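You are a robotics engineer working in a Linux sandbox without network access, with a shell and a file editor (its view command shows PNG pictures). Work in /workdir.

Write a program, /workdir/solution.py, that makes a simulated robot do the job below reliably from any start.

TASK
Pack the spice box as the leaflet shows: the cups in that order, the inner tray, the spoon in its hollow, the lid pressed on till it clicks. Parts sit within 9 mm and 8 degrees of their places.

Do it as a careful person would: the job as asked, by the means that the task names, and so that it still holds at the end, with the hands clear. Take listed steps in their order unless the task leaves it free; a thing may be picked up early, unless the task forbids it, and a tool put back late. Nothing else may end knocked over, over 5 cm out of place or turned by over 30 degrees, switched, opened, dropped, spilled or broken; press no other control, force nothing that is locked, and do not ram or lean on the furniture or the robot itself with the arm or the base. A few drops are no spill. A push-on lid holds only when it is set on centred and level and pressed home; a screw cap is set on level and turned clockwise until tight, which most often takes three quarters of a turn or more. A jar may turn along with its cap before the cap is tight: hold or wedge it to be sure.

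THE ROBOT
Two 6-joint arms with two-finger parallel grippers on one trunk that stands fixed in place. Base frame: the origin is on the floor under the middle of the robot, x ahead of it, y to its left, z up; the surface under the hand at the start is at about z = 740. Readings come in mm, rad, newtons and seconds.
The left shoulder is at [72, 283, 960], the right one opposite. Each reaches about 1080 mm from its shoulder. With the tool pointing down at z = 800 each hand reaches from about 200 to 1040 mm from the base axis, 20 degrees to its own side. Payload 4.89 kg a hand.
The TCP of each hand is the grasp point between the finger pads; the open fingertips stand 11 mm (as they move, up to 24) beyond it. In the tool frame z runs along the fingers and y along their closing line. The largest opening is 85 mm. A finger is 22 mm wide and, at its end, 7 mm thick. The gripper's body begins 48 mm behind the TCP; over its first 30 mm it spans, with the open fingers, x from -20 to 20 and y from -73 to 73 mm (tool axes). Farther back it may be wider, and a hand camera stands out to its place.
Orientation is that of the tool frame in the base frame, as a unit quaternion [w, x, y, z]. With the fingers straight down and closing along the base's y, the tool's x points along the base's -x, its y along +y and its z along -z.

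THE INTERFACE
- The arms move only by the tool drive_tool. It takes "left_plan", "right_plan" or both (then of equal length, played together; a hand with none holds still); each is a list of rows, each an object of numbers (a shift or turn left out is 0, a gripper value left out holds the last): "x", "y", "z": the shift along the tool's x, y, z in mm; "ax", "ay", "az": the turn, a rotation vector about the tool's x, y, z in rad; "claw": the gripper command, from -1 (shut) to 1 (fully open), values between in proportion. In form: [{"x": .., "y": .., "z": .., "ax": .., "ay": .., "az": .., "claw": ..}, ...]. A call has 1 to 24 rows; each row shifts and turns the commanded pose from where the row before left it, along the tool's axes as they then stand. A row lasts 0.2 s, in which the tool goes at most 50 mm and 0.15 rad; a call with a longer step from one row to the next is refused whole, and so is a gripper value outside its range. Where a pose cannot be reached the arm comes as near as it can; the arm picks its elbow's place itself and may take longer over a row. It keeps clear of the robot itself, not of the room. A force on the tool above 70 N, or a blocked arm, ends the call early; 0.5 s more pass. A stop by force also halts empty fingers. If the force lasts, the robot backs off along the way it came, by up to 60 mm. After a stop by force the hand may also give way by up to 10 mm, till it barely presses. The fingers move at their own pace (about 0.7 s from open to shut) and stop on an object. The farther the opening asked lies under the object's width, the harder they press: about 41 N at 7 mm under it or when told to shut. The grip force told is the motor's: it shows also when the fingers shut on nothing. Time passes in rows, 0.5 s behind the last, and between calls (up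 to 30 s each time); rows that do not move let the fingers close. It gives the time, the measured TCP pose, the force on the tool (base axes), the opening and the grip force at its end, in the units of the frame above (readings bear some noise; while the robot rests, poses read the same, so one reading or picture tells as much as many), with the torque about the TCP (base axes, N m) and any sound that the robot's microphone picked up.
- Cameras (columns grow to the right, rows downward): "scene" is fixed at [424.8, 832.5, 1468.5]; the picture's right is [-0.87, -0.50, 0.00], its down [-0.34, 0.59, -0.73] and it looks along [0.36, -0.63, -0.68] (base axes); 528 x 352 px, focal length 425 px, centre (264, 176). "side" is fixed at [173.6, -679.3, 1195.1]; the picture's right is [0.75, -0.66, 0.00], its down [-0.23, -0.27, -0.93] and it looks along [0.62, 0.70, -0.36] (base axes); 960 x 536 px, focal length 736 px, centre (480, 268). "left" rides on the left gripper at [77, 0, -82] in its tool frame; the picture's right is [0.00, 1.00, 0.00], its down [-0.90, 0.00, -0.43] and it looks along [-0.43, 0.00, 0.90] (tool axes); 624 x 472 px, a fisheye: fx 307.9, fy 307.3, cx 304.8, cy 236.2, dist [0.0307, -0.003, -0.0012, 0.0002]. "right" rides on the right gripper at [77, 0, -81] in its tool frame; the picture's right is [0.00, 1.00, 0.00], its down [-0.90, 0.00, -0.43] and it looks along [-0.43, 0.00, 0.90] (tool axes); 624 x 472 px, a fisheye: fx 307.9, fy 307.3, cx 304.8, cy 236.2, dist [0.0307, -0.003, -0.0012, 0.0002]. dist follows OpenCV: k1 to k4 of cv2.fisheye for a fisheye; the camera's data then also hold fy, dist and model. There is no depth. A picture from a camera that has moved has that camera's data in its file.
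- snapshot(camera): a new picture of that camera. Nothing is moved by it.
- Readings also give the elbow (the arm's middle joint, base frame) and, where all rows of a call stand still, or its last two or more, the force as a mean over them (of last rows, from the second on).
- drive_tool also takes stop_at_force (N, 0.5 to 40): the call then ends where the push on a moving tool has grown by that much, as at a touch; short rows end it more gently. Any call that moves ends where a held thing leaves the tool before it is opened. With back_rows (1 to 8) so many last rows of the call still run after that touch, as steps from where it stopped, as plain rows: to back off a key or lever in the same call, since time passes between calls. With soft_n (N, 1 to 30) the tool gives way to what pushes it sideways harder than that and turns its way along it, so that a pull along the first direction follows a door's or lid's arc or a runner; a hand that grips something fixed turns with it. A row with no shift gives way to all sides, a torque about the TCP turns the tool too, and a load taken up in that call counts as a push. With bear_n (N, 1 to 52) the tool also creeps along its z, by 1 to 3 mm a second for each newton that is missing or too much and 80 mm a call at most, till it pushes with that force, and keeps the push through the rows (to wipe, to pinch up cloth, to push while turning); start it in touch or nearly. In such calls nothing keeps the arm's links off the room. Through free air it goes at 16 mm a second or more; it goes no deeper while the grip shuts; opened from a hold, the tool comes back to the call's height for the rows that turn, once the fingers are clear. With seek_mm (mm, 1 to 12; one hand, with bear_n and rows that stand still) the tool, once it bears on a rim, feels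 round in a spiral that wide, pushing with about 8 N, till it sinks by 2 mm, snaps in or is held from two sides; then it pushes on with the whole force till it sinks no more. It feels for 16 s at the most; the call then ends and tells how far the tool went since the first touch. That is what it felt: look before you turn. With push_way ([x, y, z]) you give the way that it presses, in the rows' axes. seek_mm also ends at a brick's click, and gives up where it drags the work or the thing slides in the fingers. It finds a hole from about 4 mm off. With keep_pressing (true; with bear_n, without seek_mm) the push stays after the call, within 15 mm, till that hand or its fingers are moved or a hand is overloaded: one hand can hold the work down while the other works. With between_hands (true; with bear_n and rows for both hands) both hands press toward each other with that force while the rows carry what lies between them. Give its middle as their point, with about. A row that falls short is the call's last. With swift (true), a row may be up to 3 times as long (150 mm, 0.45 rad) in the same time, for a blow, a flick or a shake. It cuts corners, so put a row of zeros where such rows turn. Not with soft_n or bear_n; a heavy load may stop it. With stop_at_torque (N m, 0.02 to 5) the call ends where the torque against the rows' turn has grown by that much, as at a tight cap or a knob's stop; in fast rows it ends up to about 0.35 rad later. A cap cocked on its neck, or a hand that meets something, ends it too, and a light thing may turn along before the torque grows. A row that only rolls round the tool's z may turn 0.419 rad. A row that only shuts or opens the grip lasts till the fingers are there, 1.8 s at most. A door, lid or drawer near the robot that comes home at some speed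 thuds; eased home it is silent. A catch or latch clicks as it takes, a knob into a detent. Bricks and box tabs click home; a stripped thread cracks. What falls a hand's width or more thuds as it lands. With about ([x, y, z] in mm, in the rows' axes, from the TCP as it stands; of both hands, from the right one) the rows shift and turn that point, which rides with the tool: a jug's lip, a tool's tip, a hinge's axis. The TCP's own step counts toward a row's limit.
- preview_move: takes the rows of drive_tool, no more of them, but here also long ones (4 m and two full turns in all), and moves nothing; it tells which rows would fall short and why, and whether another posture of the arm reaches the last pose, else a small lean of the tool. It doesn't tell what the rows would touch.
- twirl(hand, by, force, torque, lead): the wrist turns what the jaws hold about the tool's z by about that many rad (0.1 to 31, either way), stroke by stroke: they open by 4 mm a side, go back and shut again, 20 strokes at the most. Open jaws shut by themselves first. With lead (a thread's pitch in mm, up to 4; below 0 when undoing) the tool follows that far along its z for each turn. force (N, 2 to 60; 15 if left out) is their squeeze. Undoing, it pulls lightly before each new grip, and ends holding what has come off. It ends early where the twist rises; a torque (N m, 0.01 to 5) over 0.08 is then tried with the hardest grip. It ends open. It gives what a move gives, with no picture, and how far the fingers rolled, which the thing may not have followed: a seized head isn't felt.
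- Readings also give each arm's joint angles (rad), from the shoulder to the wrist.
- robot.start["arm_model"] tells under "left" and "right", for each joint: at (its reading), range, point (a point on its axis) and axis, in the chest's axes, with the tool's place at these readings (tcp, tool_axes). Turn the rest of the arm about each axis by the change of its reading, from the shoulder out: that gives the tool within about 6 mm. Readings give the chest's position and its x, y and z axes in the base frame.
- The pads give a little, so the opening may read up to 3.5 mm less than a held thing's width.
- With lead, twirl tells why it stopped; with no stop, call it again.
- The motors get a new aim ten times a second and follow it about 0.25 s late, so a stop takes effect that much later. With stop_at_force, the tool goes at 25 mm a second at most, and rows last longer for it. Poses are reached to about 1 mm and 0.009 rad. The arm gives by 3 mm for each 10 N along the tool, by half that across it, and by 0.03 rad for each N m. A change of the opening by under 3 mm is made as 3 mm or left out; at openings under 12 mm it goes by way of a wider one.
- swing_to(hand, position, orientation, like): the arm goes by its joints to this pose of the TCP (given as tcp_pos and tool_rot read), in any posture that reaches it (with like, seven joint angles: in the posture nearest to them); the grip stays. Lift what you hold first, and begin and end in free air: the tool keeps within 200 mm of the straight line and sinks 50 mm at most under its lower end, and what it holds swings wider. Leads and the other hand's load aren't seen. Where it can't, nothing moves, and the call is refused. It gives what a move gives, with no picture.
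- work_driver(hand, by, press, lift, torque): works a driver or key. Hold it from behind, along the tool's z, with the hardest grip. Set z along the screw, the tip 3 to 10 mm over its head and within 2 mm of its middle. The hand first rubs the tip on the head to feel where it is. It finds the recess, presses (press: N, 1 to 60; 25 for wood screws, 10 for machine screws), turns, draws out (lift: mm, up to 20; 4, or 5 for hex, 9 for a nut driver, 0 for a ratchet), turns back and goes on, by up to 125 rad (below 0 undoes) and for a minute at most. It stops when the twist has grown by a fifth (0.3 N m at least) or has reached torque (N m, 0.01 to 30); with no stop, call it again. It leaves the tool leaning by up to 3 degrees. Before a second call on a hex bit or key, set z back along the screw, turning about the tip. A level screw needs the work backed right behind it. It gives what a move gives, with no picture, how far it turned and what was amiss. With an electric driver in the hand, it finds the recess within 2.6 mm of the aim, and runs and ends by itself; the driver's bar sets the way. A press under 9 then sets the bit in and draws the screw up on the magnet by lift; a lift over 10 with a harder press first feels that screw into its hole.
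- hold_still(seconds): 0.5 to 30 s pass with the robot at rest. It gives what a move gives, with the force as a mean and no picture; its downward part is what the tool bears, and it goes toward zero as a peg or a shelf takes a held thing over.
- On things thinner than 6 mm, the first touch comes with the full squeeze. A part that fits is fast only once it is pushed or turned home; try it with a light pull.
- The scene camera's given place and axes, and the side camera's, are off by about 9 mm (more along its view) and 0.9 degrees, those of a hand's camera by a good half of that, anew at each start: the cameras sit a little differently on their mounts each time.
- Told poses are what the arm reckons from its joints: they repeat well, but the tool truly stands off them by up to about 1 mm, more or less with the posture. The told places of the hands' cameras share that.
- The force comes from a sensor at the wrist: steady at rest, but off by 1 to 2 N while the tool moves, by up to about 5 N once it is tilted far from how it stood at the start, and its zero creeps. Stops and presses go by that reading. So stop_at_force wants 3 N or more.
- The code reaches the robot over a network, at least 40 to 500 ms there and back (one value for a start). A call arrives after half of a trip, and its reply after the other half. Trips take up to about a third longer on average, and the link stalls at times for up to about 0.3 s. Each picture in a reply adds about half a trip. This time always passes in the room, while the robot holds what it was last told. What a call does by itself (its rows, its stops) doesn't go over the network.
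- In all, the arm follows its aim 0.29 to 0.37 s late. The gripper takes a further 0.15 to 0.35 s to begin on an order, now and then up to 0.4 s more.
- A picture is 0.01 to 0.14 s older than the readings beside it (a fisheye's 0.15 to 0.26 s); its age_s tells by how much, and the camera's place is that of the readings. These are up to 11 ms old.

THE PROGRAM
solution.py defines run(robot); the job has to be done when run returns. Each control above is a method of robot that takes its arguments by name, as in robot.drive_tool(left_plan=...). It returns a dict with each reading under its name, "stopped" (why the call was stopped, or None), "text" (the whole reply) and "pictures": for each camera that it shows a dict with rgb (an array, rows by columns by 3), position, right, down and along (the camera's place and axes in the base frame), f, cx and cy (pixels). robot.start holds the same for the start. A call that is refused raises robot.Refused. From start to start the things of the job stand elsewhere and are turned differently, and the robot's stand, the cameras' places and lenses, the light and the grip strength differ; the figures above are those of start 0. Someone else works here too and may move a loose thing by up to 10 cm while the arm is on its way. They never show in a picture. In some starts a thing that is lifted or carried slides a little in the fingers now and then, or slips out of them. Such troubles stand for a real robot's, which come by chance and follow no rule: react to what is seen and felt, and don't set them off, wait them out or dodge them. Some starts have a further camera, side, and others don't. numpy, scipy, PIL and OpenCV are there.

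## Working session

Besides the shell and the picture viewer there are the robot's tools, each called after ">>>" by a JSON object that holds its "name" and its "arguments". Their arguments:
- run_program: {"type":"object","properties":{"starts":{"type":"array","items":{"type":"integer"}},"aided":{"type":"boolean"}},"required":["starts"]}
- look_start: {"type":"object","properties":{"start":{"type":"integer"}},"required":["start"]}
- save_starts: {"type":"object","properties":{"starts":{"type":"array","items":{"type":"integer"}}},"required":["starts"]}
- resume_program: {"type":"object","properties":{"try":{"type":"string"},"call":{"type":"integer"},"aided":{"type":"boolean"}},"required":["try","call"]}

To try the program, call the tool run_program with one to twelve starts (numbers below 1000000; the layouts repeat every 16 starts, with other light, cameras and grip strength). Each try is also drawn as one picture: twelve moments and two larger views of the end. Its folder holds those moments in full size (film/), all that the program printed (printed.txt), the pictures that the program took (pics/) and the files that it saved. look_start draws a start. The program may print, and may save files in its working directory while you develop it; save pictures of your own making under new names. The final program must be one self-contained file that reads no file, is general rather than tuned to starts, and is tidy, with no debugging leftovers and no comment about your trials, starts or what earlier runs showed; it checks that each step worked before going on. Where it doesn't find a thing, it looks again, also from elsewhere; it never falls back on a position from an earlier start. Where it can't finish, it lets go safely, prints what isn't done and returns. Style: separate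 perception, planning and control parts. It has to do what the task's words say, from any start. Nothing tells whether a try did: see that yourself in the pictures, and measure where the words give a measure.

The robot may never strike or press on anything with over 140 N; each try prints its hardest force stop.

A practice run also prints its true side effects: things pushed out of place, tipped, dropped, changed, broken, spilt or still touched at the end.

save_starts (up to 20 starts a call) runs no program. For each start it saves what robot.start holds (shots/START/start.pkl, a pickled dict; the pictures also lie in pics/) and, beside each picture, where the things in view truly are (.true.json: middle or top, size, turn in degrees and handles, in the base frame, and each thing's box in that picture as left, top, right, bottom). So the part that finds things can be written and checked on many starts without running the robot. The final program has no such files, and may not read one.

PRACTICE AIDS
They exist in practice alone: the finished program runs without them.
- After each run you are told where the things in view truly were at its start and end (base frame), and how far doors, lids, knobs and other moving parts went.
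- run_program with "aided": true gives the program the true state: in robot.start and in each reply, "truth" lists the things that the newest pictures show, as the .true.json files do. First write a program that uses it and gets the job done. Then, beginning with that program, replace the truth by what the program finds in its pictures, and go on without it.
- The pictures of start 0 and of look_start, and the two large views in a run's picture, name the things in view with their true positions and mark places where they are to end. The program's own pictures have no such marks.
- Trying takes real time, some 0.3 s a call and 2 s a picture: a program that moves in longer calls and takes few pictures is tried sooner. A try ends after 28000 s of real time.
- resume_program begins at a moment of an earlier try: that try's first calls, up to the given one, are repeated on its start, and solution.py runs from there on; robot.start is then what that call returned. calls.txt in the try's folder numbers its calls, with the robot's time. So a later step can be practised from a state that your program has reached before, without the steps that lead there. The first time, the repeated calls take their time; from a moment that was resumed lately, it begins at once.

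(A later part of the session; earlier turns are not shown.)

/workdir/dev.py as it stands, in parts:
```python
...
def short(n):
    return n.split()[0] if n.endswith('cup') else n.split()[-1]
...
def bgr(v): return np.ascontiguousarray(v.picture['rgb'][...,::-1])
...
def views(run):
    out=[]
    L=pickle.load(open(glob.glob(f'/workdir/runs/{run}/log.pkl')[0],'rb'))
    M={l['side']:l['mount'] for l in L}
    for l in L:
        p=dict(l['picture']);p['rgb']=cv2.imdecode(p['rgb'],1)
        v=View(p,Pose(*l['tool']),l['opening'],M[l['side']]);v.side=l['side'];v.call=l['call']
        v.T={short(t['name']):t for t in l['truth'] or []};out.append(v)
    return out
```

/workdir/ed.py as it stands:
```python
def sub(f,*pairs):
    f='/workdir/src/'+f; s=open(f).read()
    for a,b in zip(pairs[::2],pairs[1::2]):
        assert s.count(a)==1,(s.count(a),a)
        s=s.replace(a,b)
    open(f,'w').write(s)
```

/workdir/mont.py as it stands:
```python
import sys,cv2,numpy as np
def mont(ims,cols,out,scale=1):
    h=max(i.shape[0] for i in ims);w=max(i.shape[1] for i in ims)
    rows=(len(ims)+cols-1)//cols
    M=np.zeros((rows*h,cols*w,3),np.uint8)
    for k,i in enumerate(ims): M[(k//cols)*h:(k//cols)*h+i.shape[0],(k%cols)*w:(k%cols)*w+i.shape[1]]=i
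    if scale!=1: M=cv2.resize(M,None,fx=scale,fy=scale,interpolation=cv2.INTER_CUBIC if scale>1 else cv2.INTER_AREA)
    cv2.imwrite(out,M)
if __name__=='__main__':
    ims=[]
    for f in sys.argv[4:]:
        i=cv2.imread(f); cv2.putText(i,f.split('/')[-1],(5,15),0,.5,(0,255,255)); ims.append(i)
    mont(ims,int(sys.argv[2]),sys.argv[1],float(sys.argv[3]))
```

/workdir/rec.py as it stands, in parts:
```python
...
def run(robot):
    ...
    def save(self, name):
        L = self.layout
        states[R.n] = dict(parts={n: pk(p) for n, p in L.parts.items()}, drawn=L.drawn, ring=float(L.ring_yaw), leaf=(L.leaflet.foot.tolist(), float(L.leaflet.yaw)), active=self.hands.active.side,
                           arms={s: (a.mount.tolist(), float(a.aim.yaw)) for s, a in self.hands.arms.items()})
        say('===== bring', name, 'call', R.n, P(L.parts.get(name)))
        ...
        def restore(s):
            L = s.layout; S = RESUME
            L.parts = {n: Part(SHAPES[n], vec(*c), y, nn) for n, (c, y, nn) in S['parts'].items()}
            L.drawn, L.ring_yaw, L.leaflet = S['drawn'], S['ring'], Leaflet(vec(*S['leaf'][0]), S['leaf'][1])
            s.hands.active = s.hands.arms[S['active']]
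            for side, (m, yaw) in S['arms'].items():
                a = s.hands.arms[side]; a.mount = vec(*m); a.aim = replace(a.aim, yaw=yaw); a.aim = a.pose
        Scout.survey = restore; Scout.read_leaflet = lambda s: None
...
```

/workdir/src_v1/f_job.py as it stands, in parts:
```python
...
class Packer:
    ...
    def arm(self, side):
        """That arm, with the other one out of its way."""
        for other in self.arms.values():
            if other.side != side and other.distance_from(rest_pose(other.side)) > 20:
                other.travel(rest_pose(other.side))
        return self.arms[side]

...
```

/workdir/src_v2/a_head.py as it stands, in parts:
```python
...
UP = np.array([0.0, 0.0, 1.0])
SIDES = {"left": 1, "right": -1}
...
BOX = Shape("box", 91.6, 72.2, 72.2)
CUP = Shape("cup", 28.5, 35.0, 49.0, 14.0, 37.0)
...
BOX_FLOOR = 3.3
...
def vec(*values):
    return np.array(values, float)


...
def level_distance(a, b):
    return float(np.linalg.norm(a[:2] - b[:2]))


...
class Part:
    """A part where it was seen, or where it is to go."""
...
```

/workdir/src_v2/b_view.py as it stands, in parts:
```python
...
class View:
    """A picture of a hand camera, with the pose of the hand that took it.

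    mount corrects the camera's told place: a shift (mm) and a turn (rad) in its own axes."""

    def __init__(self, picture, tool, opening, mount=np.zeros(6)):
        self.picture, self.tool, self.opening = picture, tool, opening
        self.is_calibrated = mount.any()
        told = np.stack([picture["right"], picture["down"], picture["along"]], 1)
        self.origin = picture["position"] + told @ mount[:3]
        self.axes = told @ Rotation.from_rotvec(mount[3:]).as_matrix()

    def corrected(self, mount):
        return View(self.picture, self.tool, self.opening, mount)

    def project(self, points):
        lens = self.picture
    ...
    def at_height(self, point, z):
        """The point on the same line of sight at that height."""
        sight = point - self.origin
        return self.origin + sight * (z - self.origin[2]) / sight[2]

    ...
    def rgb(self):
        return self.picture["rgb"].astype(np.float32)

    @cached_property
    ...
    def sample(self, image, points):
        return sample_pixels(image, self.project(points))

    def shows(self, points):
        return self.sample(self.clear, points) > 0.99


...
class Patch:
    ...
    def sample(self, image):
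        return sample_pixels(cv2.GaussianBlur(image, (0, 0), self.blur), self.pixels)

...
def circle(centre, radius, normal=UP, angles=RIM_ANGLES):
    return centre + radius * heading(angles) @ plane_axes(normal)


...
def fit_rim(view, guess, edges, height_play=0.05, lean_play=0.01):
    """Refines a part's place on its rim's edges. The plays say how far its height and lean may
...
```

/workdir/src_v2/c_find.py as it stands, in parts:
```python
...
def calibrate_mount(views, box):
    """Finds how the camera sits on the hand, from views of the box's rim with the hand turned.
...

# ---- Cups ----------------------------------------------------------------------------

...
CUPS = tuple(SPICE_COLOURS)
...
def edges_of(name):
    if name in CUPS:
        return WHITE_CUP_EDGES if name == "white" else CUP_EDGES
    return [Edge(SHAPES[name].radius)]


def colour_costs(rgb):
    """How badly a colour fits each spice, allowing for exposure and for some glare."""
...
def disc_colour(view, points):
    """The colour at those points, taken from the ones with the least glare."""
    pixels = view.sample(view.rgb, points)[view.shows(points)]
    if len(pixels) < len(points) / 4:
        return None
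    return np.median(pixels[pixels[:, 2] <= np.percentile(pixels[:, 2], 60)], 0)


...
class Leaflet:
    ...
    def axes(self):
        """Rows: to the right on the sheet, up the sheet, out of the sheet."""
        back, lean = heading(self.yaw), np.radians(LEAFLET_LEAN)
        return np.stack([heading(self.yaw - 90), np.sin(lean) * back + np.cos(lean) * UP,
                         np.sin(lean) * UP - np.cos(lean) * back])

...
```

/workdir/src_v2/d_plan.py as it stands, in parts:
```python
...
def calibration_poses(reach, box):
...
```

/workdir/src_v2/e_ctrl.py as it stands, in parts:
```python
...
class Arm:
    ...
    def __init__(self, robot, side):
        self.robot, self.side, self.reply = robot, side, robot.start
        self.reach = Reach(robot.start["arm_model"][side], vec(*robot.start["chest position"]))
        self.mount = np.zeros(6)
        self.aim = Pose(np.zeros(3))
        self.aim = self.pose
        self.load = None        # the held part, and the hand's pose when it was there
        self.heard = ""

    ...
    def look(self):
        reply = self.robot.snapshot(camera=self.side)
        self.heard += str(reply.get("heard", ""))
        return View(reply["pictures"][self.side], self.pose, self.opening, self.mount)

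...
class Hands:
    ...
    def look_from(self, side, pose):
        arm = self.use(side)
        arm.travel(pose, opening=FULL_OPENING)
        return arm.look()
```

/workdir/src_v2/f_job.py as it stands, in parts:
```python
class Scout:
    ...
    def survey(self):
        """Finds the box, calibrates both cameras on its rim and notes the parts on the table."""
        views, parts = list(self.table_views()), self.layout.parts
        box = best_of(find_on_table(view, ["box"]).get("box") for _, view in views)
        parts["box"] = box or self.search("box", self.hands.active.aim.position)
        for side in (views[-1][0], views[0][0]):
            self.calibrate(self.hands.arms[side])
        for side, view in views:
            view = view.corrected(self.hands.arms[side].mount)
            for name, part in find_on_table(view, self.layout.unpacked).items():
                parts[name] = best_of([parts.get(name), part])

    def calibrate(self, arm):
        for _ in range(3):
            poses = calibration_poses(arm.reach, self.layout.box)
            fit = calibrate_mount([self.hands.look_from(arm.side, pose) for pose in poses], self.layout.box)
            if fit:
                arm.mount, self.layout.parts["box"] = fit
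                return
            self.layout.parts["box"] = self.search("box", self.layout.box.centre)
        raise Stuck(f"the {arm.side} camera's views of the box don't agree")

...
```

View /workdir/v/a.png

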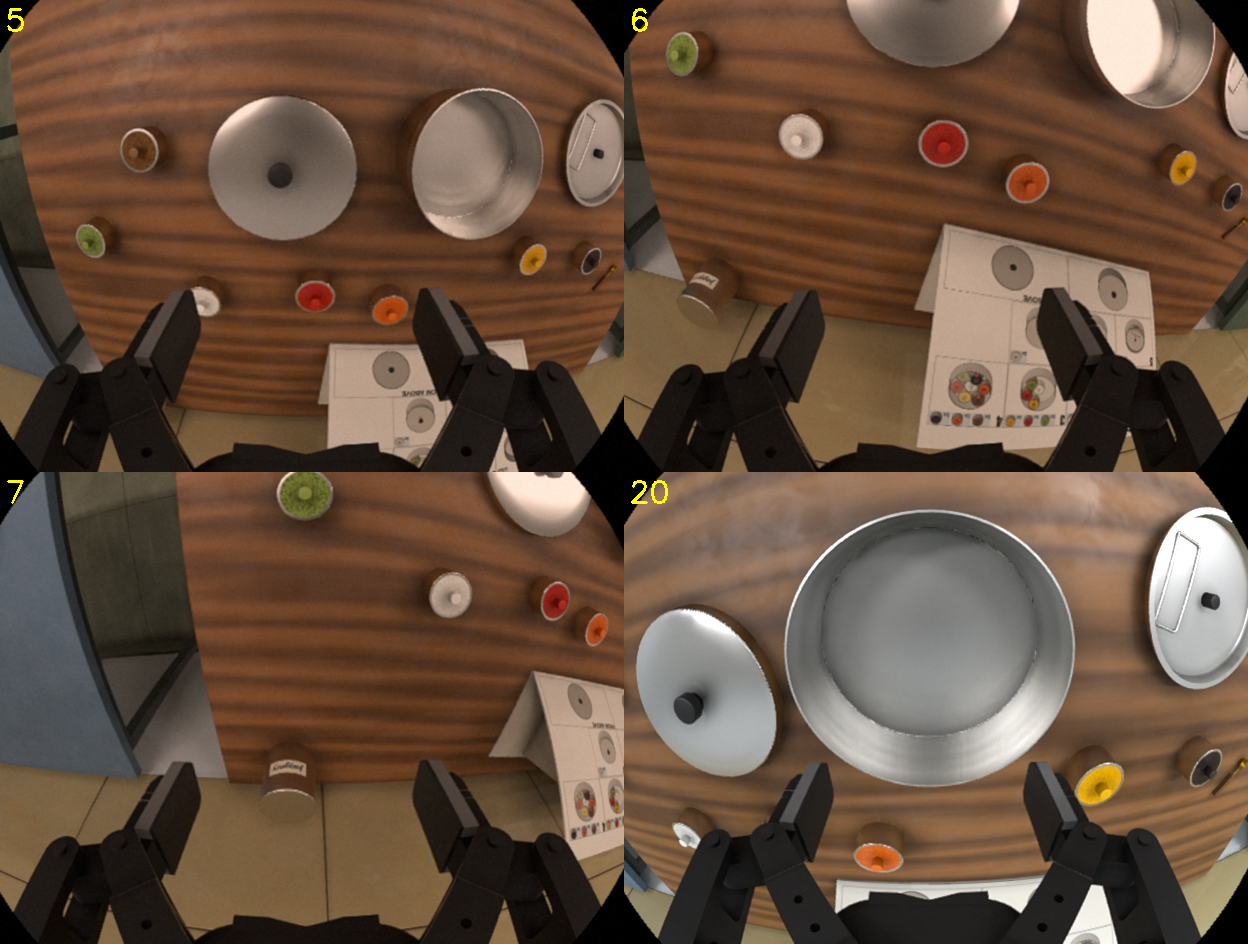

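```bash
cd /workdir && cat > t7.py <<'E'
from dev import *
import os
from multiprocessing import Pool
def job(run):
    V=views(run); out=[]
    for side in SIDES:
        cal=[v for v in V[8:18] if v.side==side and 'box' in v.T]
        if not cal: continue
        b=vec(*cal[0].T['box']['centre']); b[2]=743
        cols=[]
        for v in cal:
            P=np.concatenate([circle(b,r) for r in (10,25,40,55)])
            px=v.sample(v.rgb,P)[v.shows(P)]; px=px[px.max(1)<245]
            cols.append(px)
        px=np.concatenate(cols); g=np.median(px/px.mean(1,keepdims=True),0)
        rows=[]
        for v in V:
            if v.side!=side: continue
            for n in CUPS:
                if n in v.T and v.T[n]['tilt']<3:
                    c=vec(*v.T[n]['centre']); c[2]+=10.5
                    if level_distance(c,v.origin)>330 or 'tray' in v.T and v.T['tray']['centre'][2]>760: continue
                    if level_distance(c,b)<90 and level_distance(v.origin,b)>90: continue
                    col=disc_colour(v,np.concatenate([circle(c,r) for r in (4,10,14,18,21)]))
                    if col is not None and v.shows(circle(c,28)).all() and fit_rim(v,Part(CUP,c),edges_of(n),5.0): rows.append((n,col))
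        out.append((run,side,g,rows))
    return out
runs=[r for r in sorted(os.listdir('runs')) if r[:3] in('009','010','013','011')]
with Pool(4) as p: R=sum(p.map(job,runs),[])
pickle.dump(R,open('cols.pkl','wb'))
for run,side,g,rows in R:
    w=[c/c.mean() for n,c in rows if n=='white' and c.max()<250]
    print(run,side[0],g,np.median(w,0) if w else None, max([colour_costs(c)[CUPS.index(n)] for n,c in rows]+[0]).__round__(1))
E
nproc; python3 t7.py
```

```text
2
009_start100 l [1. 1. 1.] [1. 1. 1.] 10.2
009_start100 r [1.01 1.   0.99] [1.01 1.01 0.98] 4.1
009_start101 l [1.01 1.   0.99] None 2.1
009_start101 r [1.04 1.   0.95] [1.05 1.   0.95] 1.9
009_start102 l [0.97 1.   1.03] [0.97 1.01 1.02] 7.7
009_start102 r [0.95 1.01 1.04] [0.95 1.01 1.03] 6.4
009_start103 l [0.99 1.   1.  ] [1.   1.01 0.99] 2.6
009_start103 r [1.01 1.   0.99] [1.   1.   0.99] 3.5
009_start104 l [1.03 1.02 0.95] [1.03 1.03 0.94] 5.6
009_start104 r [1.02 1.02 0.96] [1.02 1.02 0.95] 10.4
009_start105 l [0.98 1.02 1.  ] [0.99 1.03 0.99] 11.1
009_start105 r [1.01 1.02 0.97] [1.01 1.03 0.96] 8.0
010_start101 l [1.01 1.   0.99] [1.01 1.01 0.99] 7.7
010_start101 r [1.04 1.   0.95] [1.05 1.01 0.95] 5.0
010_start103 l [1. 1. 1.] [1.   1.01 0.99] 5.0
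010_start103 r [1.01 1.   0.99] [1.   1.   0.99] 3.4
010_start104 l [1.03 1.02 0.95] [1.03 1.03 0.94] 6.2
010_start104 r [1.02 1.02 0.96] [1.02 1.03 0.95] 8.1
010_start106 l [0.99 1.   1.01] [0.98 1.01 1.01] 4.3
010_start106 r [1. 1. 1.] [1.   1.01 0.99] 4.4
010_start107 l [1.04 1.01 0.94] [1.04 1.02 0.94] 5.7
010_start107 r [1.05 1.01 0.94] [1.05 1.01 0.93] 3.1
010_start108 l [0.99 1.01 1.  ] [0.99 1.01 1.  ] 9.6
010_start108 r [1.   1.01 0.99] [1.   1.02 0.98] 5.2
010_start109 l [0.92 1.   1.07] [0.92 1.01 1.07] 7.8
010_start109 r [0.94 1.01 1.05] [0.94 1.01 1.05] 4.3
010_start110 l [1.02 1.01 0.97] [1.02 1.02 0.96] 9.5
010_start110 r [1.   1.02 0.98] [1.   1.03 0.98] 5.3
011_start112 l [1.02 1.   0.98] None 1.6
011_start112 r [0.97 1.   1.03] [0.97 1.01 1.02] 5.8
011_start113 l [0.93 1.01 1.06] None 3.7
011_start113 r [0.95 1.   1.05] [0.95 1.   1.04] 5.3
011_start114 l [0.96 1.01 1.03] [0.97 1.02 1.01] 3.9
011_start114 r [0.97 1.01 1.02] [0.97 1.02 1.01] 2.4
011_start116 l [1.06 1.01 0.93] None 3.0
011_start116 r [1.03 1.01 0.97] [1.03 1.01 0.96] 1.3
011_start117 l [1.05 1.02 0.93] None 4.8
011_start117 r [1.06 1.02 0.91] [1.07 1.03 0.91] 4.9
011_start119 l [1.05 1.   0.95] [1.05 1.01 0.94] 3.3
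011_start119 r [1.03 1.   0.97] None 1.1
013_start204 l [1.03 1.02 0.95] [1.03 1.02 0.94] 52.3
013_start204 r [1.03 1.02 0.95] [1.03 1.03 0.94] 5.0
013_start205 l [1.05 1.02 0.94] [1.05 1.02 0.93] 7.3
013_start205 r [1.07 1.02 0.91] [1.08 1.02 0.9 ] 3.9
013_start206 l [1.01 1.   1.  ] [1.01 1.   0.99] 12.1
013_start206 r [1.   1.01 0.99] [1.   1.01 0.99] 4.7
013_start207 l [1.07 1.   0.93] [1.07 1.   0.92] 13.7
013_start207 r [1.05 1.01 0.95] [1.05 1.01 0.94] 5.3
013_start208 l [1.07 1.02 0.92] [1.07 1.02 0.91] 22.7
013_start208 r [1.05 1.03 0.93] [1.05 1.03 0.92] 7.3
013_start209 l [1.01 1.02 0.97] [1.01 1.03 0.97] 5.8
013_start209 r [0.99 1.01 1.  ] [0.99 1.02 1.  ] 5.7
013_start210 l [1.05 1.01 0.94] [1.05 1.02 0.94] 8.0
013_start210 r [1.05 1.02 0.93] [1.05 1.02 0.93] 6.4
013_start211 l [1.03 1.02 0.95] [1.03 1.02 0.95] 14.8
013_start211 r [1.05 1.01 0.94] [1.05 1.02 0.93] 5.2
013_start212 l [1.12 0.98 0.91] [1.11 0.98 0.9 ] 7.5
013_start212 r [1.02 1.   0.98] [1.02 1.   0.98] 2.7
013_start213 l [1. 1. 1.] None 2.1
013_start213 r [1.14 0.98 0.88] [1.14 0.99 0.87] 8.8
013_start214 l [0.98 1.01 1.01] [0.98 1.02 1.  ] 11.1
013_start214 r [1.03 1.01 0.96] [1.03 1.01 0.96] 5.2
013_start215 l [0.99 1.01 0.99] [0.99 1.02 0.99] 6.8
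013_start215 r [1.1 1.  0.9] [1.1 1.  0.9] 5.7
```

```bash
cd /workdir && cat > sv2.py <<'E'
from dev import *
ims=[];C={}
for a in sys.argv[3:]:
    r,i=a.split(':')
    if r not in C: C[r]=views(r)
    for j in i.split(','):
        im=bgr(C[r][int(j)]);cv2.putText(im,r[-3:]+':'+j,(5,30),0,1,(0,255,255),2);ims.append(im)
mont(ims,int(sys.argv[1]),'v/a.png',float(sys.argv[2]))
E
python3 sv2.py 3 0.8 013_start204:62 013_start215:36 013_start206:70,71,72,73; sed -n 272,300p runs/013_start206/trace.txt | cut -c1-170
```

```text
  #187 372.3 l 24  [629.6, 292.4, 894.7] F [-0.5, -0.5, 0.1] w 85.3 0.0 
  #188 view 67
confirm (629.4 291.6 758.4 yaw -88.5 lean 0.0 q 1.00)
  #189 375.1 l 9  [629.2, 291.6, 790.8] F [-0.2, 0.3, 0.6] w 38.0 0.1 
  #190 view 68
confirm (629.5 291.9 758.4 yaw -88.5 lean 0.0 q 0.72)
  #191 377.4 l 7 feel [629.4, 291.7, 770.0] F [-0.6, 0.1, 0.4] w 38.0 0.0 
  #192 379.3 l 3  [629.3, 291.7, 770.1] F [-0.6, 0.4, 1.0] w 16.0 32.3 
  #193 381.6 l 8  [628.9, 291.9, 894.7] F [-0.8, 0.3, -1.3] w 16.0 33.3 
  #194 view 69
inhand [ 0.32  0.04 -0.37] lean 0.1 dyaw -0.5 q 0.60
  #195 384.3 l 9  [675.0, 66.6, 894.7] F [-0.6, 0.2, -1.2] w 16.0 32.6 
  #196 view 70
inhand [-0.46  0.13  0.32] lean 0.3 dyaw -0.0 q 0.57
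  #197 387.5 l 11 feel [675.6, 66.5, 849.7] F [-0.5, 0.1, -0.6] w 16.0 33.2 
  #198 view 71
inhand [ 0.51 -0.08  0.01] lean 0.5 dyaw -0.0 q 0.62
  #199 389.0 l 3 feel [675.6, 66.5, 850.1] F [-0.5, 0.3, -1.1] w 16.0 32.7 
  #200 391.8 l 13 feel [675.1, 66.9, 825.9] F [-0.8, 0.0, 1.3] w 16.0 33.3 stopped in row 11 (left hand): touch
lowered tray [ 0.32  0.   -0.14]
  #201 393.5 l 3  [675.1, 66.9, 825.9] F [-0.2, 0.1, 0.4] w 22.9 0.0 
  #202 395.4 l 6  [674.9, 66.9, 895.5] F [-0.4, 0.0, -0.3] w 22.9 0.2 
  #203 397.3 l 3  [699.1, 66.2, 895.1] F [-0.6, -0.1, 0.2] w 85.3 0.1 
  #204 view 72
inspect (674.5 67.0 812.2 yaw 0.0 lean 0.0 q 1.00) ring -90.0 yellow[-0.2, -0.6, -0.0] tray[-0.6, 0.2, 0.0, 15.0] red[0.0, 0.4, -0.0] black[0.3, 0.3, -0.0] orange[0.3, 1.
!! missing ['tray'] view 72
  #205 399.4 l 6  [695.6, 55.1, 999.5] F [-0.5, -0.2, -0.2] w 85.3 0.1 
  #206 view 73
!! found tray (673.6 67.0 814.4 yaw -75.0 lean 0.0 q 1.00) view 73
```

View /workdir/v/a.png

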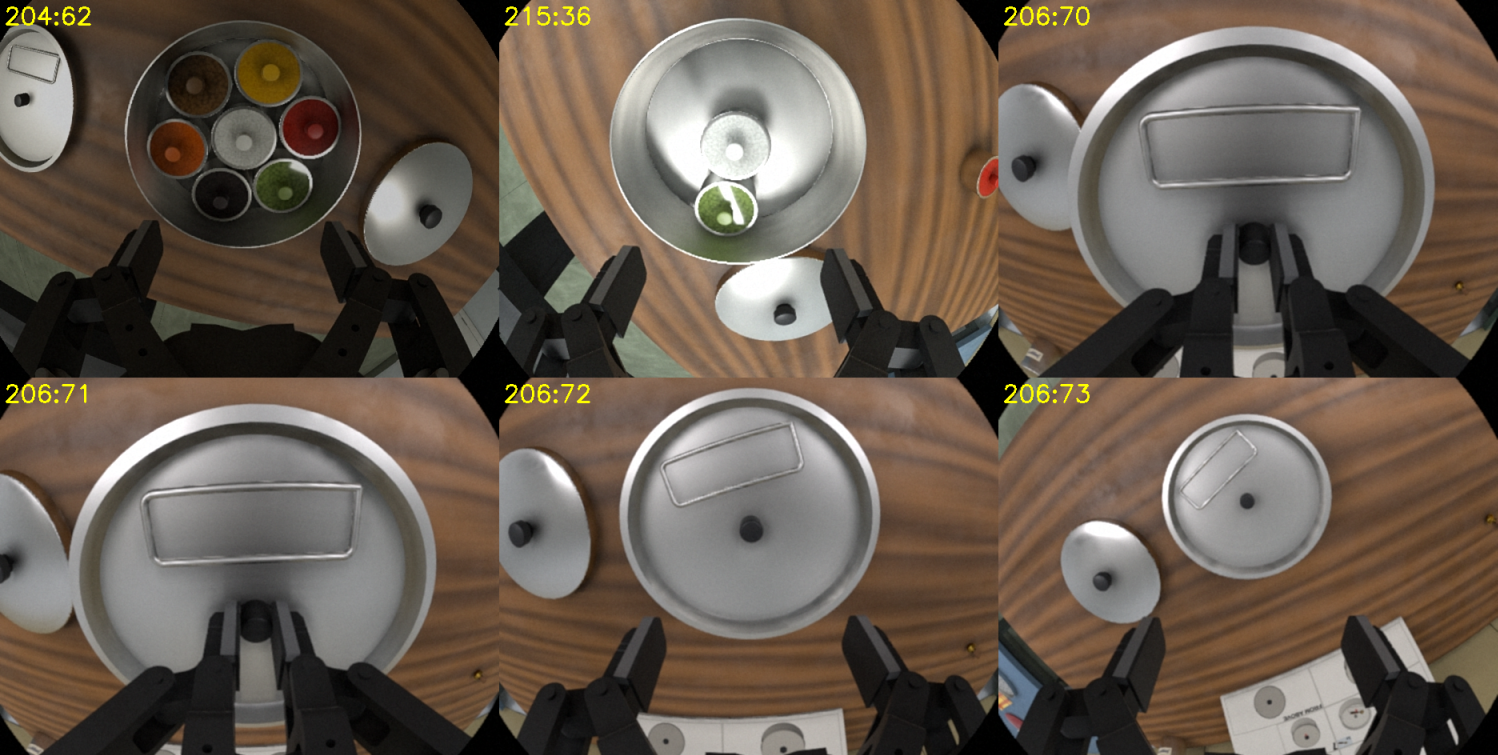

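```bash
cd /workdir && python3 sv2.py 4 0.65 013_start209:47,48,49,50,51,52,55,57,58,59,60,63; sed -n 180,252p runs/013_start209/trace.txt | cut -c1-130 | grep -v ' view [0-9]*$' ; cat > tt.py <<'E'
from dev import *
V=views(sys.argv[1])
for i in eval('['+sys.argv[2]+']'):
    print(i,{n:(t['centre'],t['tilt']) for n,t in V[i].T.items() if n in sys.argv[3:]})
E
python3 tt.py 013_start209 47,52,58,59,60 brown red yellow
```

```text
confirm (815.2 -33.8 775.0 yaw 0.0 lean 0.0 q 0.78)
  #128 259.2 l 6 feel [815.1, -34.0, 800.5] F [0.3, -0.1, 1.2] w 36.3 0.1 
  #129 261.1 l 3  [815.1, -34.0, 800.6] F [0.0, 0.0, 0.8] w 14.1 21.0 
  #130 263.3 l 7  [815.0, -34.0, 895.1] F [-0.2, 0.5, -1.2] w 14.1 20.5 
inhand [-0.24 -0.27  0.62] lean 0.5 dyaw 0.0 q 0.63
  #132 265.8 l 10  [737.6, 200.4, 895.3] F [-0.5, -0.1, -0.1] w 0.0 16.8 stopped in row 8 (left hand): the held thing left the too
!! Looking again: the part slipped out of the fingers.
  #133 268.5 l 10  [761.6, 193.0, 999.7] F [-0.4, 0.2, 0.0] w 85.1 0.0 
  #135 275.1 l 16  [741.3, 224.9, 939.5] F [-0.7, 0.4, 1.0] w 85.1 0.0 
  #137 283.2 l 24  [727.8, 184.2, 939.8] F [0.1, 0.6, 0.0] w 85.1 0.1 
  #138 285.0 l 5  [725.3, 178.4, 939.7] F [0.1, 0.6, 0.3] w 85.1 0.2 
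  #140 292.5 l 18  [690.9, 430.4, 1050.6] F [-0.4, 0.0, -0.1] w 85.1 0.0 
  #142 296.1 l 9  [728.6, 163.2, 895.2] F [0.7, 0.3, 0.4] w 85.1 0.1 
inspect (703.8 163.4 812.2 yaw 0.0 lean 0.0 q 1.00) ring -90.0 yellow[-1.0, 0.4, -0.0] brown[-2.4, -102.3, -0.0] red[-1.3, -0.8, -
  #144 299.9 l 5  [785.3, 155.4, 1000.2] F [-0.8, 0.6, -0.9] w 85.1 0.0 
===== bring brown call 145 (731.1 112.5 778.3 yaw 0.0 lean 0.0 q 0.72)
plan left tilt 0 yaw -20 -> 40 open 21 cost 33.7
  #146 306.6 l 5  [731.1, 112.5, 895.4] F [0.1, 0.0, 0.6] w 85.1 0.0 
confirm (731.8 111.7 778.3 yaw 0.0 lean 0.0 q 0.72)
  #148 309.2 l 7  [732.2, 111.2, 824.9] F [-0.2, -0.2, 0.6] w 21.5 0.0 
confirm (730.2 108.2 778.3 yaw 0.0 lean 0.0 q 0.70)
  #150 311.8 l 7 feel [730.3, 108.5, 805.0] F [-0.3, 0.2, 0.7] w 21.5 0.1 
  #151 313.6 l 3  [730.3, 108.5, 805.0] F [0.3, -0.1, 0.7] w 14.1 20.9 
  #152 315.7 l 7  [730.6, 108.4, 894.9] F [-0.4, -0.2, -1.1] w 14.1 20.9 
inhand [ 0.5  -0.37 -0.54] lean 0.3 dyaw 0.0 q 0.62
  #154 319.2 l 11  [730.6, 216.7, 895.0] F [-0.8, 0.1, 0.0] w 14.1 21.1 
inhand [-0.11  0.3   0.56] lean 0.5 dyaw 0.0 q 0.62
  #156 322.6 l 12 feel [731.3, 216.4, 853.7] F [0.1, -0.8, 1.5] w 14.1 21.2 stopped in row 11 (left hand): touch
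inhand [ 0.11 -0.16 -0.45] lean 0.2 dyaw 0.0 q 0.63
  #158 324.1 l 4 feel [731.2, 216.5, 853.7] F [0.2, 0.0, 1.5] w 14.1 20.9 stopped in row 3 (left hand): touch
!! Looking again: stopped in row 3 (left hand): the force on the tool changed by as much as was asked; the commanded pose now lies
!! put_down
  #159 325.8 l 5  [731.6, 216.2, 894.4] F [0.5, -0.5, -1.2] w 14.1 20.5 
  #160 327.6 l 5  [820.3, 300.4, 895.1] F [0.5, -0.2, -1.1] w 14.1 21.0 
  #161 333.1 l 24 feel [820.7, 300.1, 801.9] F [0.5, -0.5, 0.5] w 14.1 21.0 
  #162 334.2 l 4 feel [820.6, 300.1, 801.9] F [-0.2, -0.5, 1.4] w 14.1 21.3 stopped in row 2 (left hand): touch
  #163 336.0 l 3  [820.6, 300.1, 801.8] F [0.2, -0.9, 0.4] w 21.1 0.1 
  #164 338.1 l 7  [820.8, 300.2, 894.7] F [0.5, -0.2, -0.7] w 21.1 0.1 
  #165 340.6 l 9  [844.4, 295.9, 1000.2] F [0.2, -0.2, 0.2] w 85.1 0.0 
  #167 343.7 l 7  [728.5, 159.7, 894.8] F [-0.1, -0.1, 0.4] w 85.1 0.1 
inspect (703.5 163.6 812.2 yaw 0.0 lean 0.0 q 1.00) ring -90.0 yellow[-26.3, 52.0, 0.0] brown[26.4, -53.3, -0.0] red[-1.0, -1.0, -
  #169 347.4 l 5  [722.4, 162.2, 999.6] F [0.1, 0.0, 0.2] w 85.1 0.1 
  #171 350.1 l 4  [759.6, 208.2, 1000.0] F [0.4, 0.2, 0.0] w 85.1 0.1 
  #173 352.8 l 5  [754.1, 100.9, 1000.0] F [-0.3, 0.0, 0.0] w 85.1 0.1 
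===== bring white call 174 (699.2 170.7 778.3 yaw 0.0 lean 0.0 q 1.16)
!! set_aside brown
plan left tilt 0 yaw -20 -> -20 open 21 cost -0.5
47 {'yellow': ([762.0, 164.0, 768.0], 0), 'red': ([732.0, 112.0, 768.0], 0), 'brown': ([815.0, -34.0, 859.0], 0)}
52 {'yellow': ([764.0, 169.0, 768.0], 0), 'red': ([731.0, 112.0, 768.0], 0), 'brown': ([737.0, 147.0, 807.0], 92)}
58 {'yellow': ([736.0, 215.0, 768.0], 0), 'red': ([731.0, 216.0, 818.0], 0), 'brown': ([759.0, 162.0, 768.0], 0)}
59 {'yellow': ([736.0, 215.0, 768.0], 0), 'red': ([820.0, 300.0, 765.0], 0), 'brown': ([759.0, 162.0, 768.0], 0)}
60 {'yellow': ([736.0, 215.0, 768.0], 0), 'red': ([820.0, 300.0, 765.0], 0), 'brown': ([759.0, 162.0, 768.0], 0)}
```

View /workdir/v/a.png

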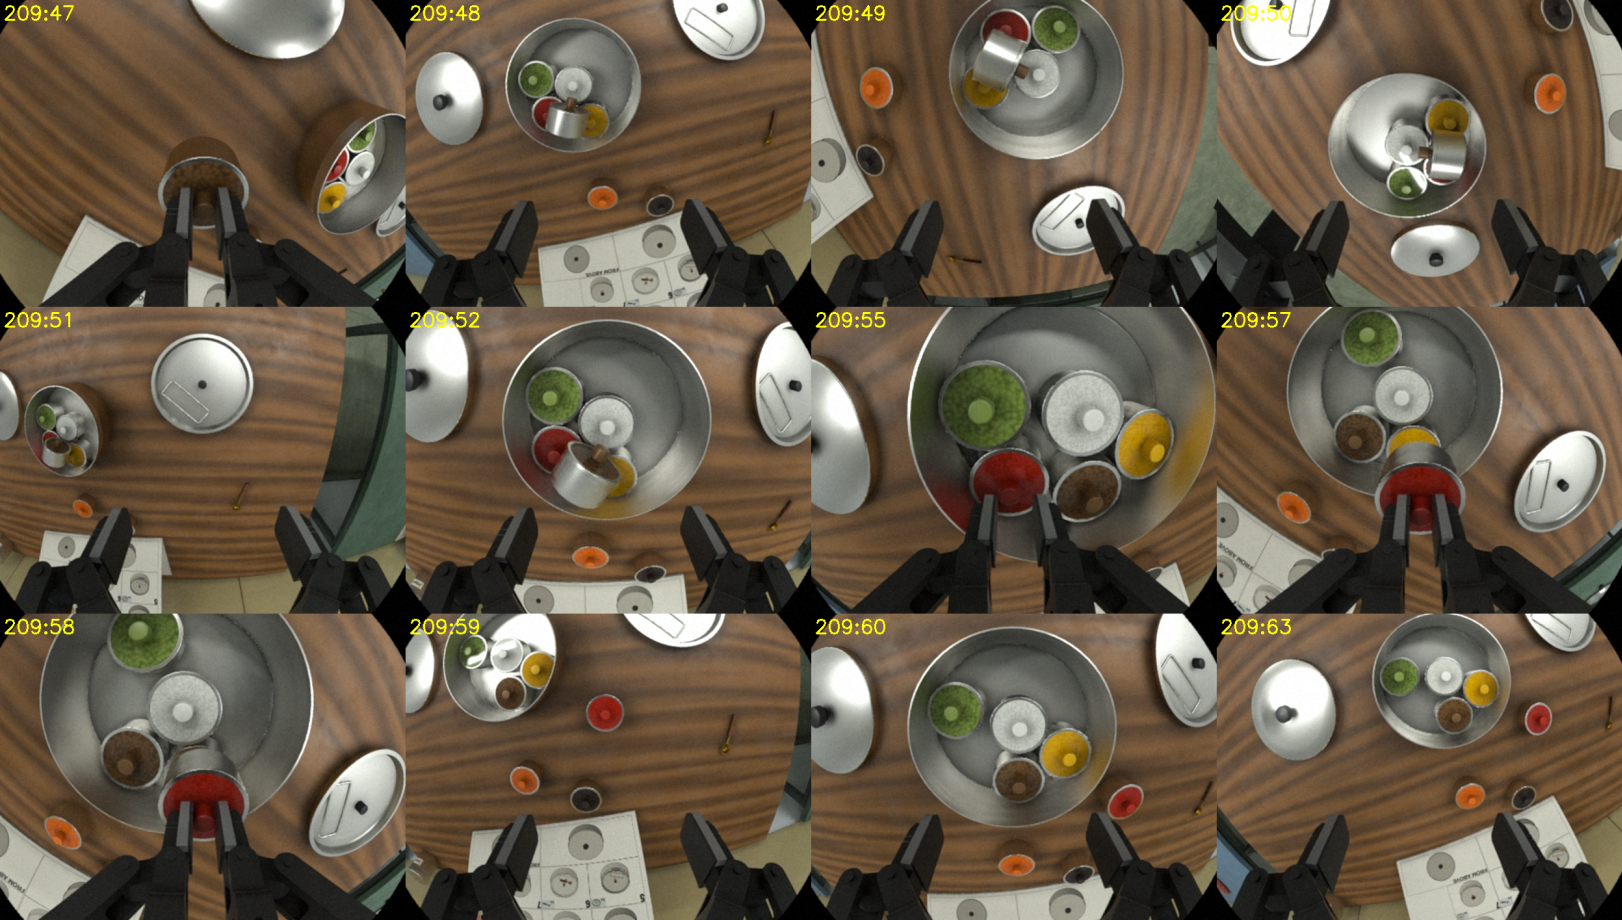

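```bash
cd /workdir && cat ed.py && python3 - <<'E'
from ed import sub
sub('src/b_view.py','''    mount corrects the camera's told place: a shift (mm) and a turn (rad) in its own axes."""

    def __init__(self, picture, tool, opening, mount=np.zeros(6)):
        self.picture, self.tool, self.opening = picture, tool, opening
''','''    mount corrects the camera's told place: a shift (mm) and a turn (rad) in its own axes.
    grey is the colour in which the camera shows grey things."""

    def __init__(self, picture, tool, opening, mount=np.zeros(6), grey=np.ones(3)):
        self.picture, self.tool, self.opening, self.grey = picture, tool, opening, grey
''')
sub('src/b_view.py','''    def corrected(self, mount):
        return View(self.picture, self.tool, self.opening, mount)
''','''    def corrected(self, mount, grey=np.ones(3)):
        return View(self.picture, self.tool, self.opening, mount, grey)
''')
sub('src/b_view.py','''        return self.picture["rgb"].astype(np.float32)
''','''        return np.minimum(self.picture["rgb"] * (self.grey.max() / self.grey), 255).astype(np.float32)
''')
sub('src/c_find.py','''# ---- Cups ----''','''def calibrate_grey(views, box):
    """The colour in which the camera shows the box's steel floor."""
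    floor = np.concatenate([circle(box.foot + BOX_FLOOR * UP, radius) for radius in (10, 25, 40, 55)])
    pixels = np.concatenate([view.sample(view.picture["rgb"], floor)[view.shows(floor)] for view in views])
    pixels = pixels[(pixels.min(1) > 20) & (pixels.max(1) < 245)]
    return np.median(pixels / pixels.mean(1, keepdims=True), 0) if len(pixels) else np.ones(3)


# ---- Cups ----''')
sub('src/e_ctrl.py','''        self.mount = np.zeros(6)
''','''        self.mount, self.grey = np.zeros(6), np.ones(3)
''')
sub('src/e_ctrl.py','self.opening, self.mount)','self.opening, self.mount, self.grey)')
sub('src/f_job.py','''            view = view.corrected(self.hands.arms[side].mount)
''','''            view = view.corrected(self.hands.arms[side].mount, self.hands.arms[side].grey)
''')
sub('src/f_job.py','''            poses = calibration_poses(arm.reach, self.layout.box)
            fit = calibrate_mount([self.hands.look_from(arm.side, pose) for pose in poses], self.layout.box)
            if fit:
                arm.mount, self.layout.parts["box"] = fit
''','''            poses = calibration_poses(arm.reach, self.layout.box)
            views = [self.hands.look_from(arm.side, pose) for pose in poses]
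            fit = calibrate_mount(views, self.layout.box)
            if fit:
                arm.mount, self.layout.parts["box"] = fit
                arm.grey = calibrate_grey(views, self.layout.box)
''')
sub('dev.py','''v.T={short(t['name']):t for t in l['truth'] or []};out.append(v)
    return out''','''v.T={short(t['name']):t for t in l['truth'] or []};out.append(v)
    b=[v for v in out[8:18] if 'box' in v.T]
    if b:
        box=Part(BOX,at_height(b[0].T['box']['centre'],812.2))
        for s in SIDES:
            g=calibrate_grey([v for v in out[8:18] if v.side==s],box)
            for v in out:
                if v.side==s: v.grey=g
    return out''')
sub('rec.py','''arms={s: (a.mount.tolist(), float(a.aim.yaw))''','''arms={s: (a.mount.tolist(), a.grey.tolist(), float(a.aim.yaw))''')
sub('rec.py','''for side, (m, yaw) in''','''for side, (m, g, yaw) in''')
sub('rec.py','''a.mount = vec(*m);''','''a.mount = vec(*m); a.grey = vec(*g);''')
E
cat >> t7.py <<'E'
for n in CUPS:
    C=np.array([c for r in R for m,c in r[3] if m==n])
    K=np.array([colour_costs(c) for c in C]); own=K[:,CUPS.index(n)]; K[:,CUPS.index(n)]=1e9
    print(n,len(C),np.median(C,0),'bright',np.percentile(C.max(1),[0,1,99,100]),'own',np.percentile(own,[50,95,99,100]),'rival',np.percentile(K.min(1),[0,1,5,50]),'wrong',(K.min(1)<own).sum())
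E
sed -i 's/Pool(4)/Pool(2)/' t7.py; python3 t7.py | tail -7
```

```text
def sub(f,*pairs):
    f='/workdir/src/'+f; s=open(f).read()
    for a,b in zip(pairs[::2],pairs[1::2]):
        assert s.count(a)==1,(s.count(a),a)
        s=s.replace(a,b)
    open(f,'w').write(s)
white 694 [162.16 162.93 156.05] bright [ 87.21 112.44 221.14 234.12] own [1.e+09 1.e+09 1.e+09 1.e+09] rival [3.43 5.1  6.22 8.67] wrong 694
yellow 435 [153.11 112.88  12.27] bright [ 83.1   93.54 229.83 242.21] own [1.e+09 1.e+09 1.e+09 1.e+09] rival [ 9.73 10.73 13.9  20.05] wrong 435
red 694 [107.39  28.28  19.68] bright [ 53.15  65.41 158.65 180.48] own [1.e+09 1.e+09 1.e+09 1.e+09] rival [ 7.44  7.85  8.46 11.13] wrong 694
green 595 [66.97 79.72 38.02] bright [ 32.99  50.53 133.88 137.05] own [1.e+09 1.e+09 1.e+09 1.e+09] rival [ 8.79 10.27 11.92 16.28] wrong 595
black 489 [32.64 27.37 25.54] bright [12.5  18.81 51.05 55.03] own [1.e+09 1.e+09 1.e+09 1.e+09] rival [ 6.26  8.46 10.11 16.5 ] wrong 489
orange 595 [142.34  65.08  17.49] bright [ 45.3   65.65 199.1  215.92] own [1.e+09 1.e+09 1.e+09 1.e+09] rival [5.04 5.95 7.24 9.97] wrong 595
brown 492 [67.31 48.41 28.17] bright [ 32.42  44.19 103.31 119.64] own [1.e+09 1.e+09 1.e+09 1.e+09] rival [ 5.68  6.8   8.2  12.96] wrong 492Traceback (most recent call last):
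  File "<stdin>", line 2, in <module>
  File "/workdir/ed.py", line 2, in sub
    f='/workdir/src/'+f; s=open(f).read()
                           ~~~~^^^
FileNotFoundError: [Errno 2] No such file or directory: '/workdir/src/src/b_view.py'
```

```bash
cd /workdir && python3 - <<'E'
from ed import sub
sub('b_view.py','''    mount corrects the camera's told place: a shift (mm) and a turn (rad) in its own axes."""

    def __init__(self, picture, tool, opening, mount=np.zeros(6)):
        self.picture, self.tool, self.opening = picture, tool, opening
''','''    mount corrects the camera's told place: a shift (mm) and a turn (rad) in its own axes.
    grey is the colour in which the camera shows grey things."""

    def __init__(self, picture, tool, opening, mount=np.zeros(6), grey=np.ones(3)):
        self.picture, self.tool, self.opening, self.grey = picture, tool, opening, grey
''')
sub('b_view.py','''    def corrected(self, mount):
        return View(self.picture, self.tool, self.opening, mount)
''','''    def corrected(self, mount, grey=np.ones(3)):
        return View(self.picture, self.tool, self.opening, mount, grey)
''')
sub('b_view.py','''        return self.picture["rgb"].astype(np.float32)
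''','''        return np.minimum(self.picture["rgb"] * (self.grey.max() / self.grey), 255).astype(np.float32)
''')
sub('c_find.py','''# ---- Cups ----''','''def calibrate_grey(views, box):
    """The colour in which the camera shows the box's steel floor."""
    floor = np.concatenate([circle(box.foot + BOX_FLOOR * UP, radius) for radius in (10, 25, 40, 55)])
    pixels = np.concatenate([view.sample(view.picture["rgb"], floor)[view.shows(floor)] for view in views])
    pixels = pixels[(pixels.min(1) > 20) & (pixels.max(1) < 245)]
    return np.median(pixels / pixels.mean(1, keepdims=True), 0) if len(pixels) else np.ones(3)


# ---- Cups ----''')
sub('e_ctrl.py','''        self.mount = np.zeros(6)
''','''        self.mount, self.grey = np.zeros(6), np.ones(3)
''')
sub('e_ctrl.py','self.opening, self.mount)','self.opening, self.mount, self.grey)')
sub('f_job.py','''            view = view.corrected(self.hands.arms[side].mount)
''','''            view = view.corrected(self.hands.arms[side].mount, self.hands.arms[side].grey)
''')
sub('f_job.py','''            poses = calibration_poses(arm.reach, self.layout.box)
            fit = calibrate_mount([self.hands.look_from(arm.side, pose) for pose in poses], self.layout.box)
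            if fit:
                arm.mount, self.layout.parts["box"] = fit
''','''            poses = calibration_poses(arm.reach, self.layout.box)
            views = [self.hands.look_from(arm.side, pose) for pose in poses]
            fit = calibrate_mount(views, self.layout.box)
            if fit:
                arm.mount, self.layout.parts["box"] = fit
                arm.grey = calibrate_grey(views, self.layout.box)
''')
sub('../dev.py','''v.T={short(t['name']):t for t in l['truth'] or []};out.append(v)
    return out''','''v.T={short(t['name']):t for t in l['truth'] or []};out.append(v)
    b=[v for v in out[8:18] if 'box' in v.T]
    if b:
        box=Part(BOX,at_height(b[0].T['box']['centre'],812.2))
        for s in SIDES:
            g=calibrate_grey([v for v in out[8:18] if v.side==s],box)
            for v in out:
                if v.side==s: v.grey=g
    return out''')
sub('../rec.py','''arms={s: (a.mount.tolist(), float(a.aim.yaw))''','''arms={s: (a.mount.tolist(), a.grey.tolist(), float(a.aim.yaw))''')
sub('../rec.py','''for side, (m, yaw) in''','''for side, (m, g, yaw) in''')
sub('../rec.py','''a.mount = vec(*m);''','''a.mount = vec(*m); a.grey = vec(*g);''')
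E
sed -i 's/own=K\[:,CUPS.index(n)\];/own=K[:,CUPS.index(n)].copy();/' t7.py; python3 t7.py | tail -7
```

```text
white 694 [165.41 166.35 164.65] bright [ 87.31 112.68 221.62 235.44] own [0.49 2.06 3.38 7.12] rival [3.57 5.22 6.18 8.59] wrong 2
yellow 436 [158.34 116.72  12.74] bright [ 83.1   94.36 233.53 242.21] own [1.18 4.43 6.   8.08] rival [13.46 14.09 15.15 20.61] wrong 0
red 694 [109.16  28.88  20.74] bright [ 53.15  65.41 161.67 184.87] own [ 1.55  4.99  7.53 12.11] rival [ 7.66  8.09  8.56 10.98] wrong 0
green 595 [68.57 81.57 39.77] bright [ 33.32  52.26 133.99 137.05] own [ 2.27  5.76  7.91 36.63] rival [ 7.71 11.75 13.7  16.19] wrong 2
black 487 [33.01 27.94 27.08] bright [12.5  18.8  51.66 56.41] own [ 1.    4.16  6.98 14.72] rival [10.04 11.35 12.74 16.62] wrong 0
orange 594 [145.74  66.43  18.26] bright [ 45.3   65.68 210.87 219.74] own [ 1.47  6.96 11.68 51.89] rival [6.27 6.7  7.17 9.75] wrong 9
brown 492 [69.03 49.25 30.37] bright [ 32.42  44.19 104.88 119.64] own [ 1.38  4.65  7.25 14.87] rival [ 7.78  8.73  9.88 13.29] wrong 1
```

```bash
cd /workdir && cat > t8.py <<'E'
from dev import *
R=pickle.load(open('cols.pkl','rb'))
D={n:np.array([c for r in R for m,c in r[3] if m==n]) for n in CUPS}
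def costs(rgb,COL,a,b,es,gl):
    exposure = np.exp(np.linspace(-1.2, 0.9, 85))[:, None, None, None]
    glare = np.linspace(0, 1, 25)[None, :, None, None]**2*120
    expected = np.minimum(exposure * COL + glare, 255)
    misfit = np.sum(((expected - rgb) / (a + b * rgb.max())) ** 2, -1, keepdims=True)
    return (misfit + (np.log(exposure) / es) ** 2 + glare / gl).min((0, 1, 3))
COL=np.array([np.median(D[n]/D[n].sum(1,keepdims=True),0)*np.median(D[n].sum(1)) for n in CUPS])
print(COL)
for lo in (0,4):
  C2=COL-lo*(np.arange(7)>0)[:,None]; C2*= (COL.sum(1)/C2.sum(1))[:,None]
  for a,b,es,gl in ((3,.04,.3,15),(2,.03,.35,15),(2,.03,.4,20),(1.5,.025,.4,20)):
    print('--',lo,a,b,es,gl)
    o=[]
    for i,n in enumerate(CUPS):
        K=np.array([costs(c,C2,a,b,es,gl) for c in D[n]]); own=K[:,i].copy(); K[:,i]=1e9
        o.append('%s own99 %.1f >12:%d m1 %.1f w %d'%(n[:3],np.percentile(own,99),(own>12).sum(),np.percentile(K.min(1)-own,1),((K.min(1)<own)&(K.min(1)<12)).sum()))
    print(' | '.join(o))
print(C2)
E
python3 t8.py
```

```text
[[165.35 166.18 164.38]
 [157.26 115.76  13.93]
 [108.03  28.88  21.49]
 [ 69.03  81.7   39.5 ]
 [ 33.21  27.96  27.31]
 [145.82  66.22  18.65]
 [ 69.24  49.41  30.41]]
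-- 0 3 0.04 0.3 15
whi own99 1.6 >12:0 m1 4.3 w 1 | yel own99 3.2 >12:0 m1 9.0 w 0 | red own99 3.5 >12:0 m1 7.7 w 0 | gre own99 2.7 >12:0 m1 8.9 w 1 | bla own99 3.3 >12:0 m1 6.4 w 0 | ora own99 7.2 >12:1 m1 -0.0 w 7 | bro own99 3.0 >12:0 m1 5.7 w 0
-- 0 2 0.03 0.35 15
whi own99 1.3 >12:0 m1 4.9 w 0 | yel own99 4.2 >12:0 m1 17.6 w 0 | red own99 5.2 >12:0 m1 13.1 w 0 | gre own99 2.2 >12:0 m1 16.3 w 0 | bla own99 2.7 >12:0 m1 7.5 w 0 | ora own99 5.8 >12:1 m1 4.9 w 1 | bro own99 2.9 >12:0 m1 6.7 w 0
-- 0 2 0.03 0.4 20
whi own99 1.0 >12:0 m1 3.8 w 0 | yel own99 4.2 >12:0 m1 17.3 w 0 | red own99 4.6 >12:0 m1 12.6 w 0 | gre own99 1.7 >12:0 m1 16.0 w 0 | bla own99 2.2 >12:0 m1 6.2 w 0 | ora own99 4.6 >12:0 m1 5.7 w 1 | bro own99 2.5 >12:0 m1 5.4 w 0
-- 0 1.5 0.025 0.4 20
whi own99 1.1 >12:0 m1 4.0 w 0 | yel own99 6.3 >12:0 m1 26.1 w 0 | red own99 7.1 >12:1 m1 18.5 w 0 | gre own99 1.8 >12:0 m1 24.9 w 0 | bla own99 2.8 >12:0 m1 6.8 w 0 | ora own99 5.0 >12:1 m1 10.6 w 0 | bro own99 3.6 >12:0 m1 5.9 w 0
-- 4 3 0.04 0.3 15
whi own99 1.6 >12:0 m1 4.4 w 1 | yel own99 3.6 >12:0 m1 9.1 w 0 | red own99 3.3 >12:0 m1 7.7 w 0 | gre own99 2.6 >12:0 m1 9.3 w 1 | bla own99 3.4 >12:0 m1 7.7 w 0 | ora own99 7.5 >12:1 m1 0.7 w 4 | bro own99 2.7 >12:0 m1 5.1 w 0
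-- 4 2 0.03 0.35 15
whi own99 1.3 >12:0 m1 5.1 w 0 | yel own99 3.1 >12:0 m1 17.1 w 0 | red own99 3.2 >12:0 m1 13.0 w 0 | gre own99 2.3 >12:0 m1 16.8 w 0 | bla own99 2.8 >12:0 m1 8.9 w 0 | ora own99 5.8 >12:1 m1 5.8 w 1 | bro own99 2.5 >12:0 m1 7.6 w 0
-- 4 2 0.03 0.4 20
whi own99 1.0 >12:0 m1 4.0 w 0 | yel own99 2.5 >12:0 m1 16.0 w 0 | red own99 2.6 >12:0 m1 12.3 w 0 | gre own99 1.8 >12:0 m1 16.4 w 0 | bla own99 2.4 >12:0 m1 7.4 w 0 | ora own99 4.5 >12:0 m1 6.5 w 1 | bro own99 2.0 >12:0 m1 6.3 w 0
-- 4 1.5 0.025 0.4 20
whi own99 1.1 >12:0 m1 4.2 w 0 | yel own99 3.4 >12:0 m1 22.2 w 0 | red own99 3.7 >12:0 m1 18.2 w 0 | gre own99 2.0 >12:0 m1 25.2 w 0 | bla own99 2.9 >12:0 m1 7.9 w 0 | ora own99 4.7 >12:1 m1 10.9 w 0 | bro own99 2.2 >12:0 m1 7.2 w 0
[[165.35 166.18 164.38]
 [159.95 116.63  10.36]
 [112.56  26.92  18.92]
 [ 69.41  82.93  37.89]
 [ 33.79  27.72  26.97]
 [149.6   65.63  15.45]
 [ 70.95  49.39  28.72]]
```

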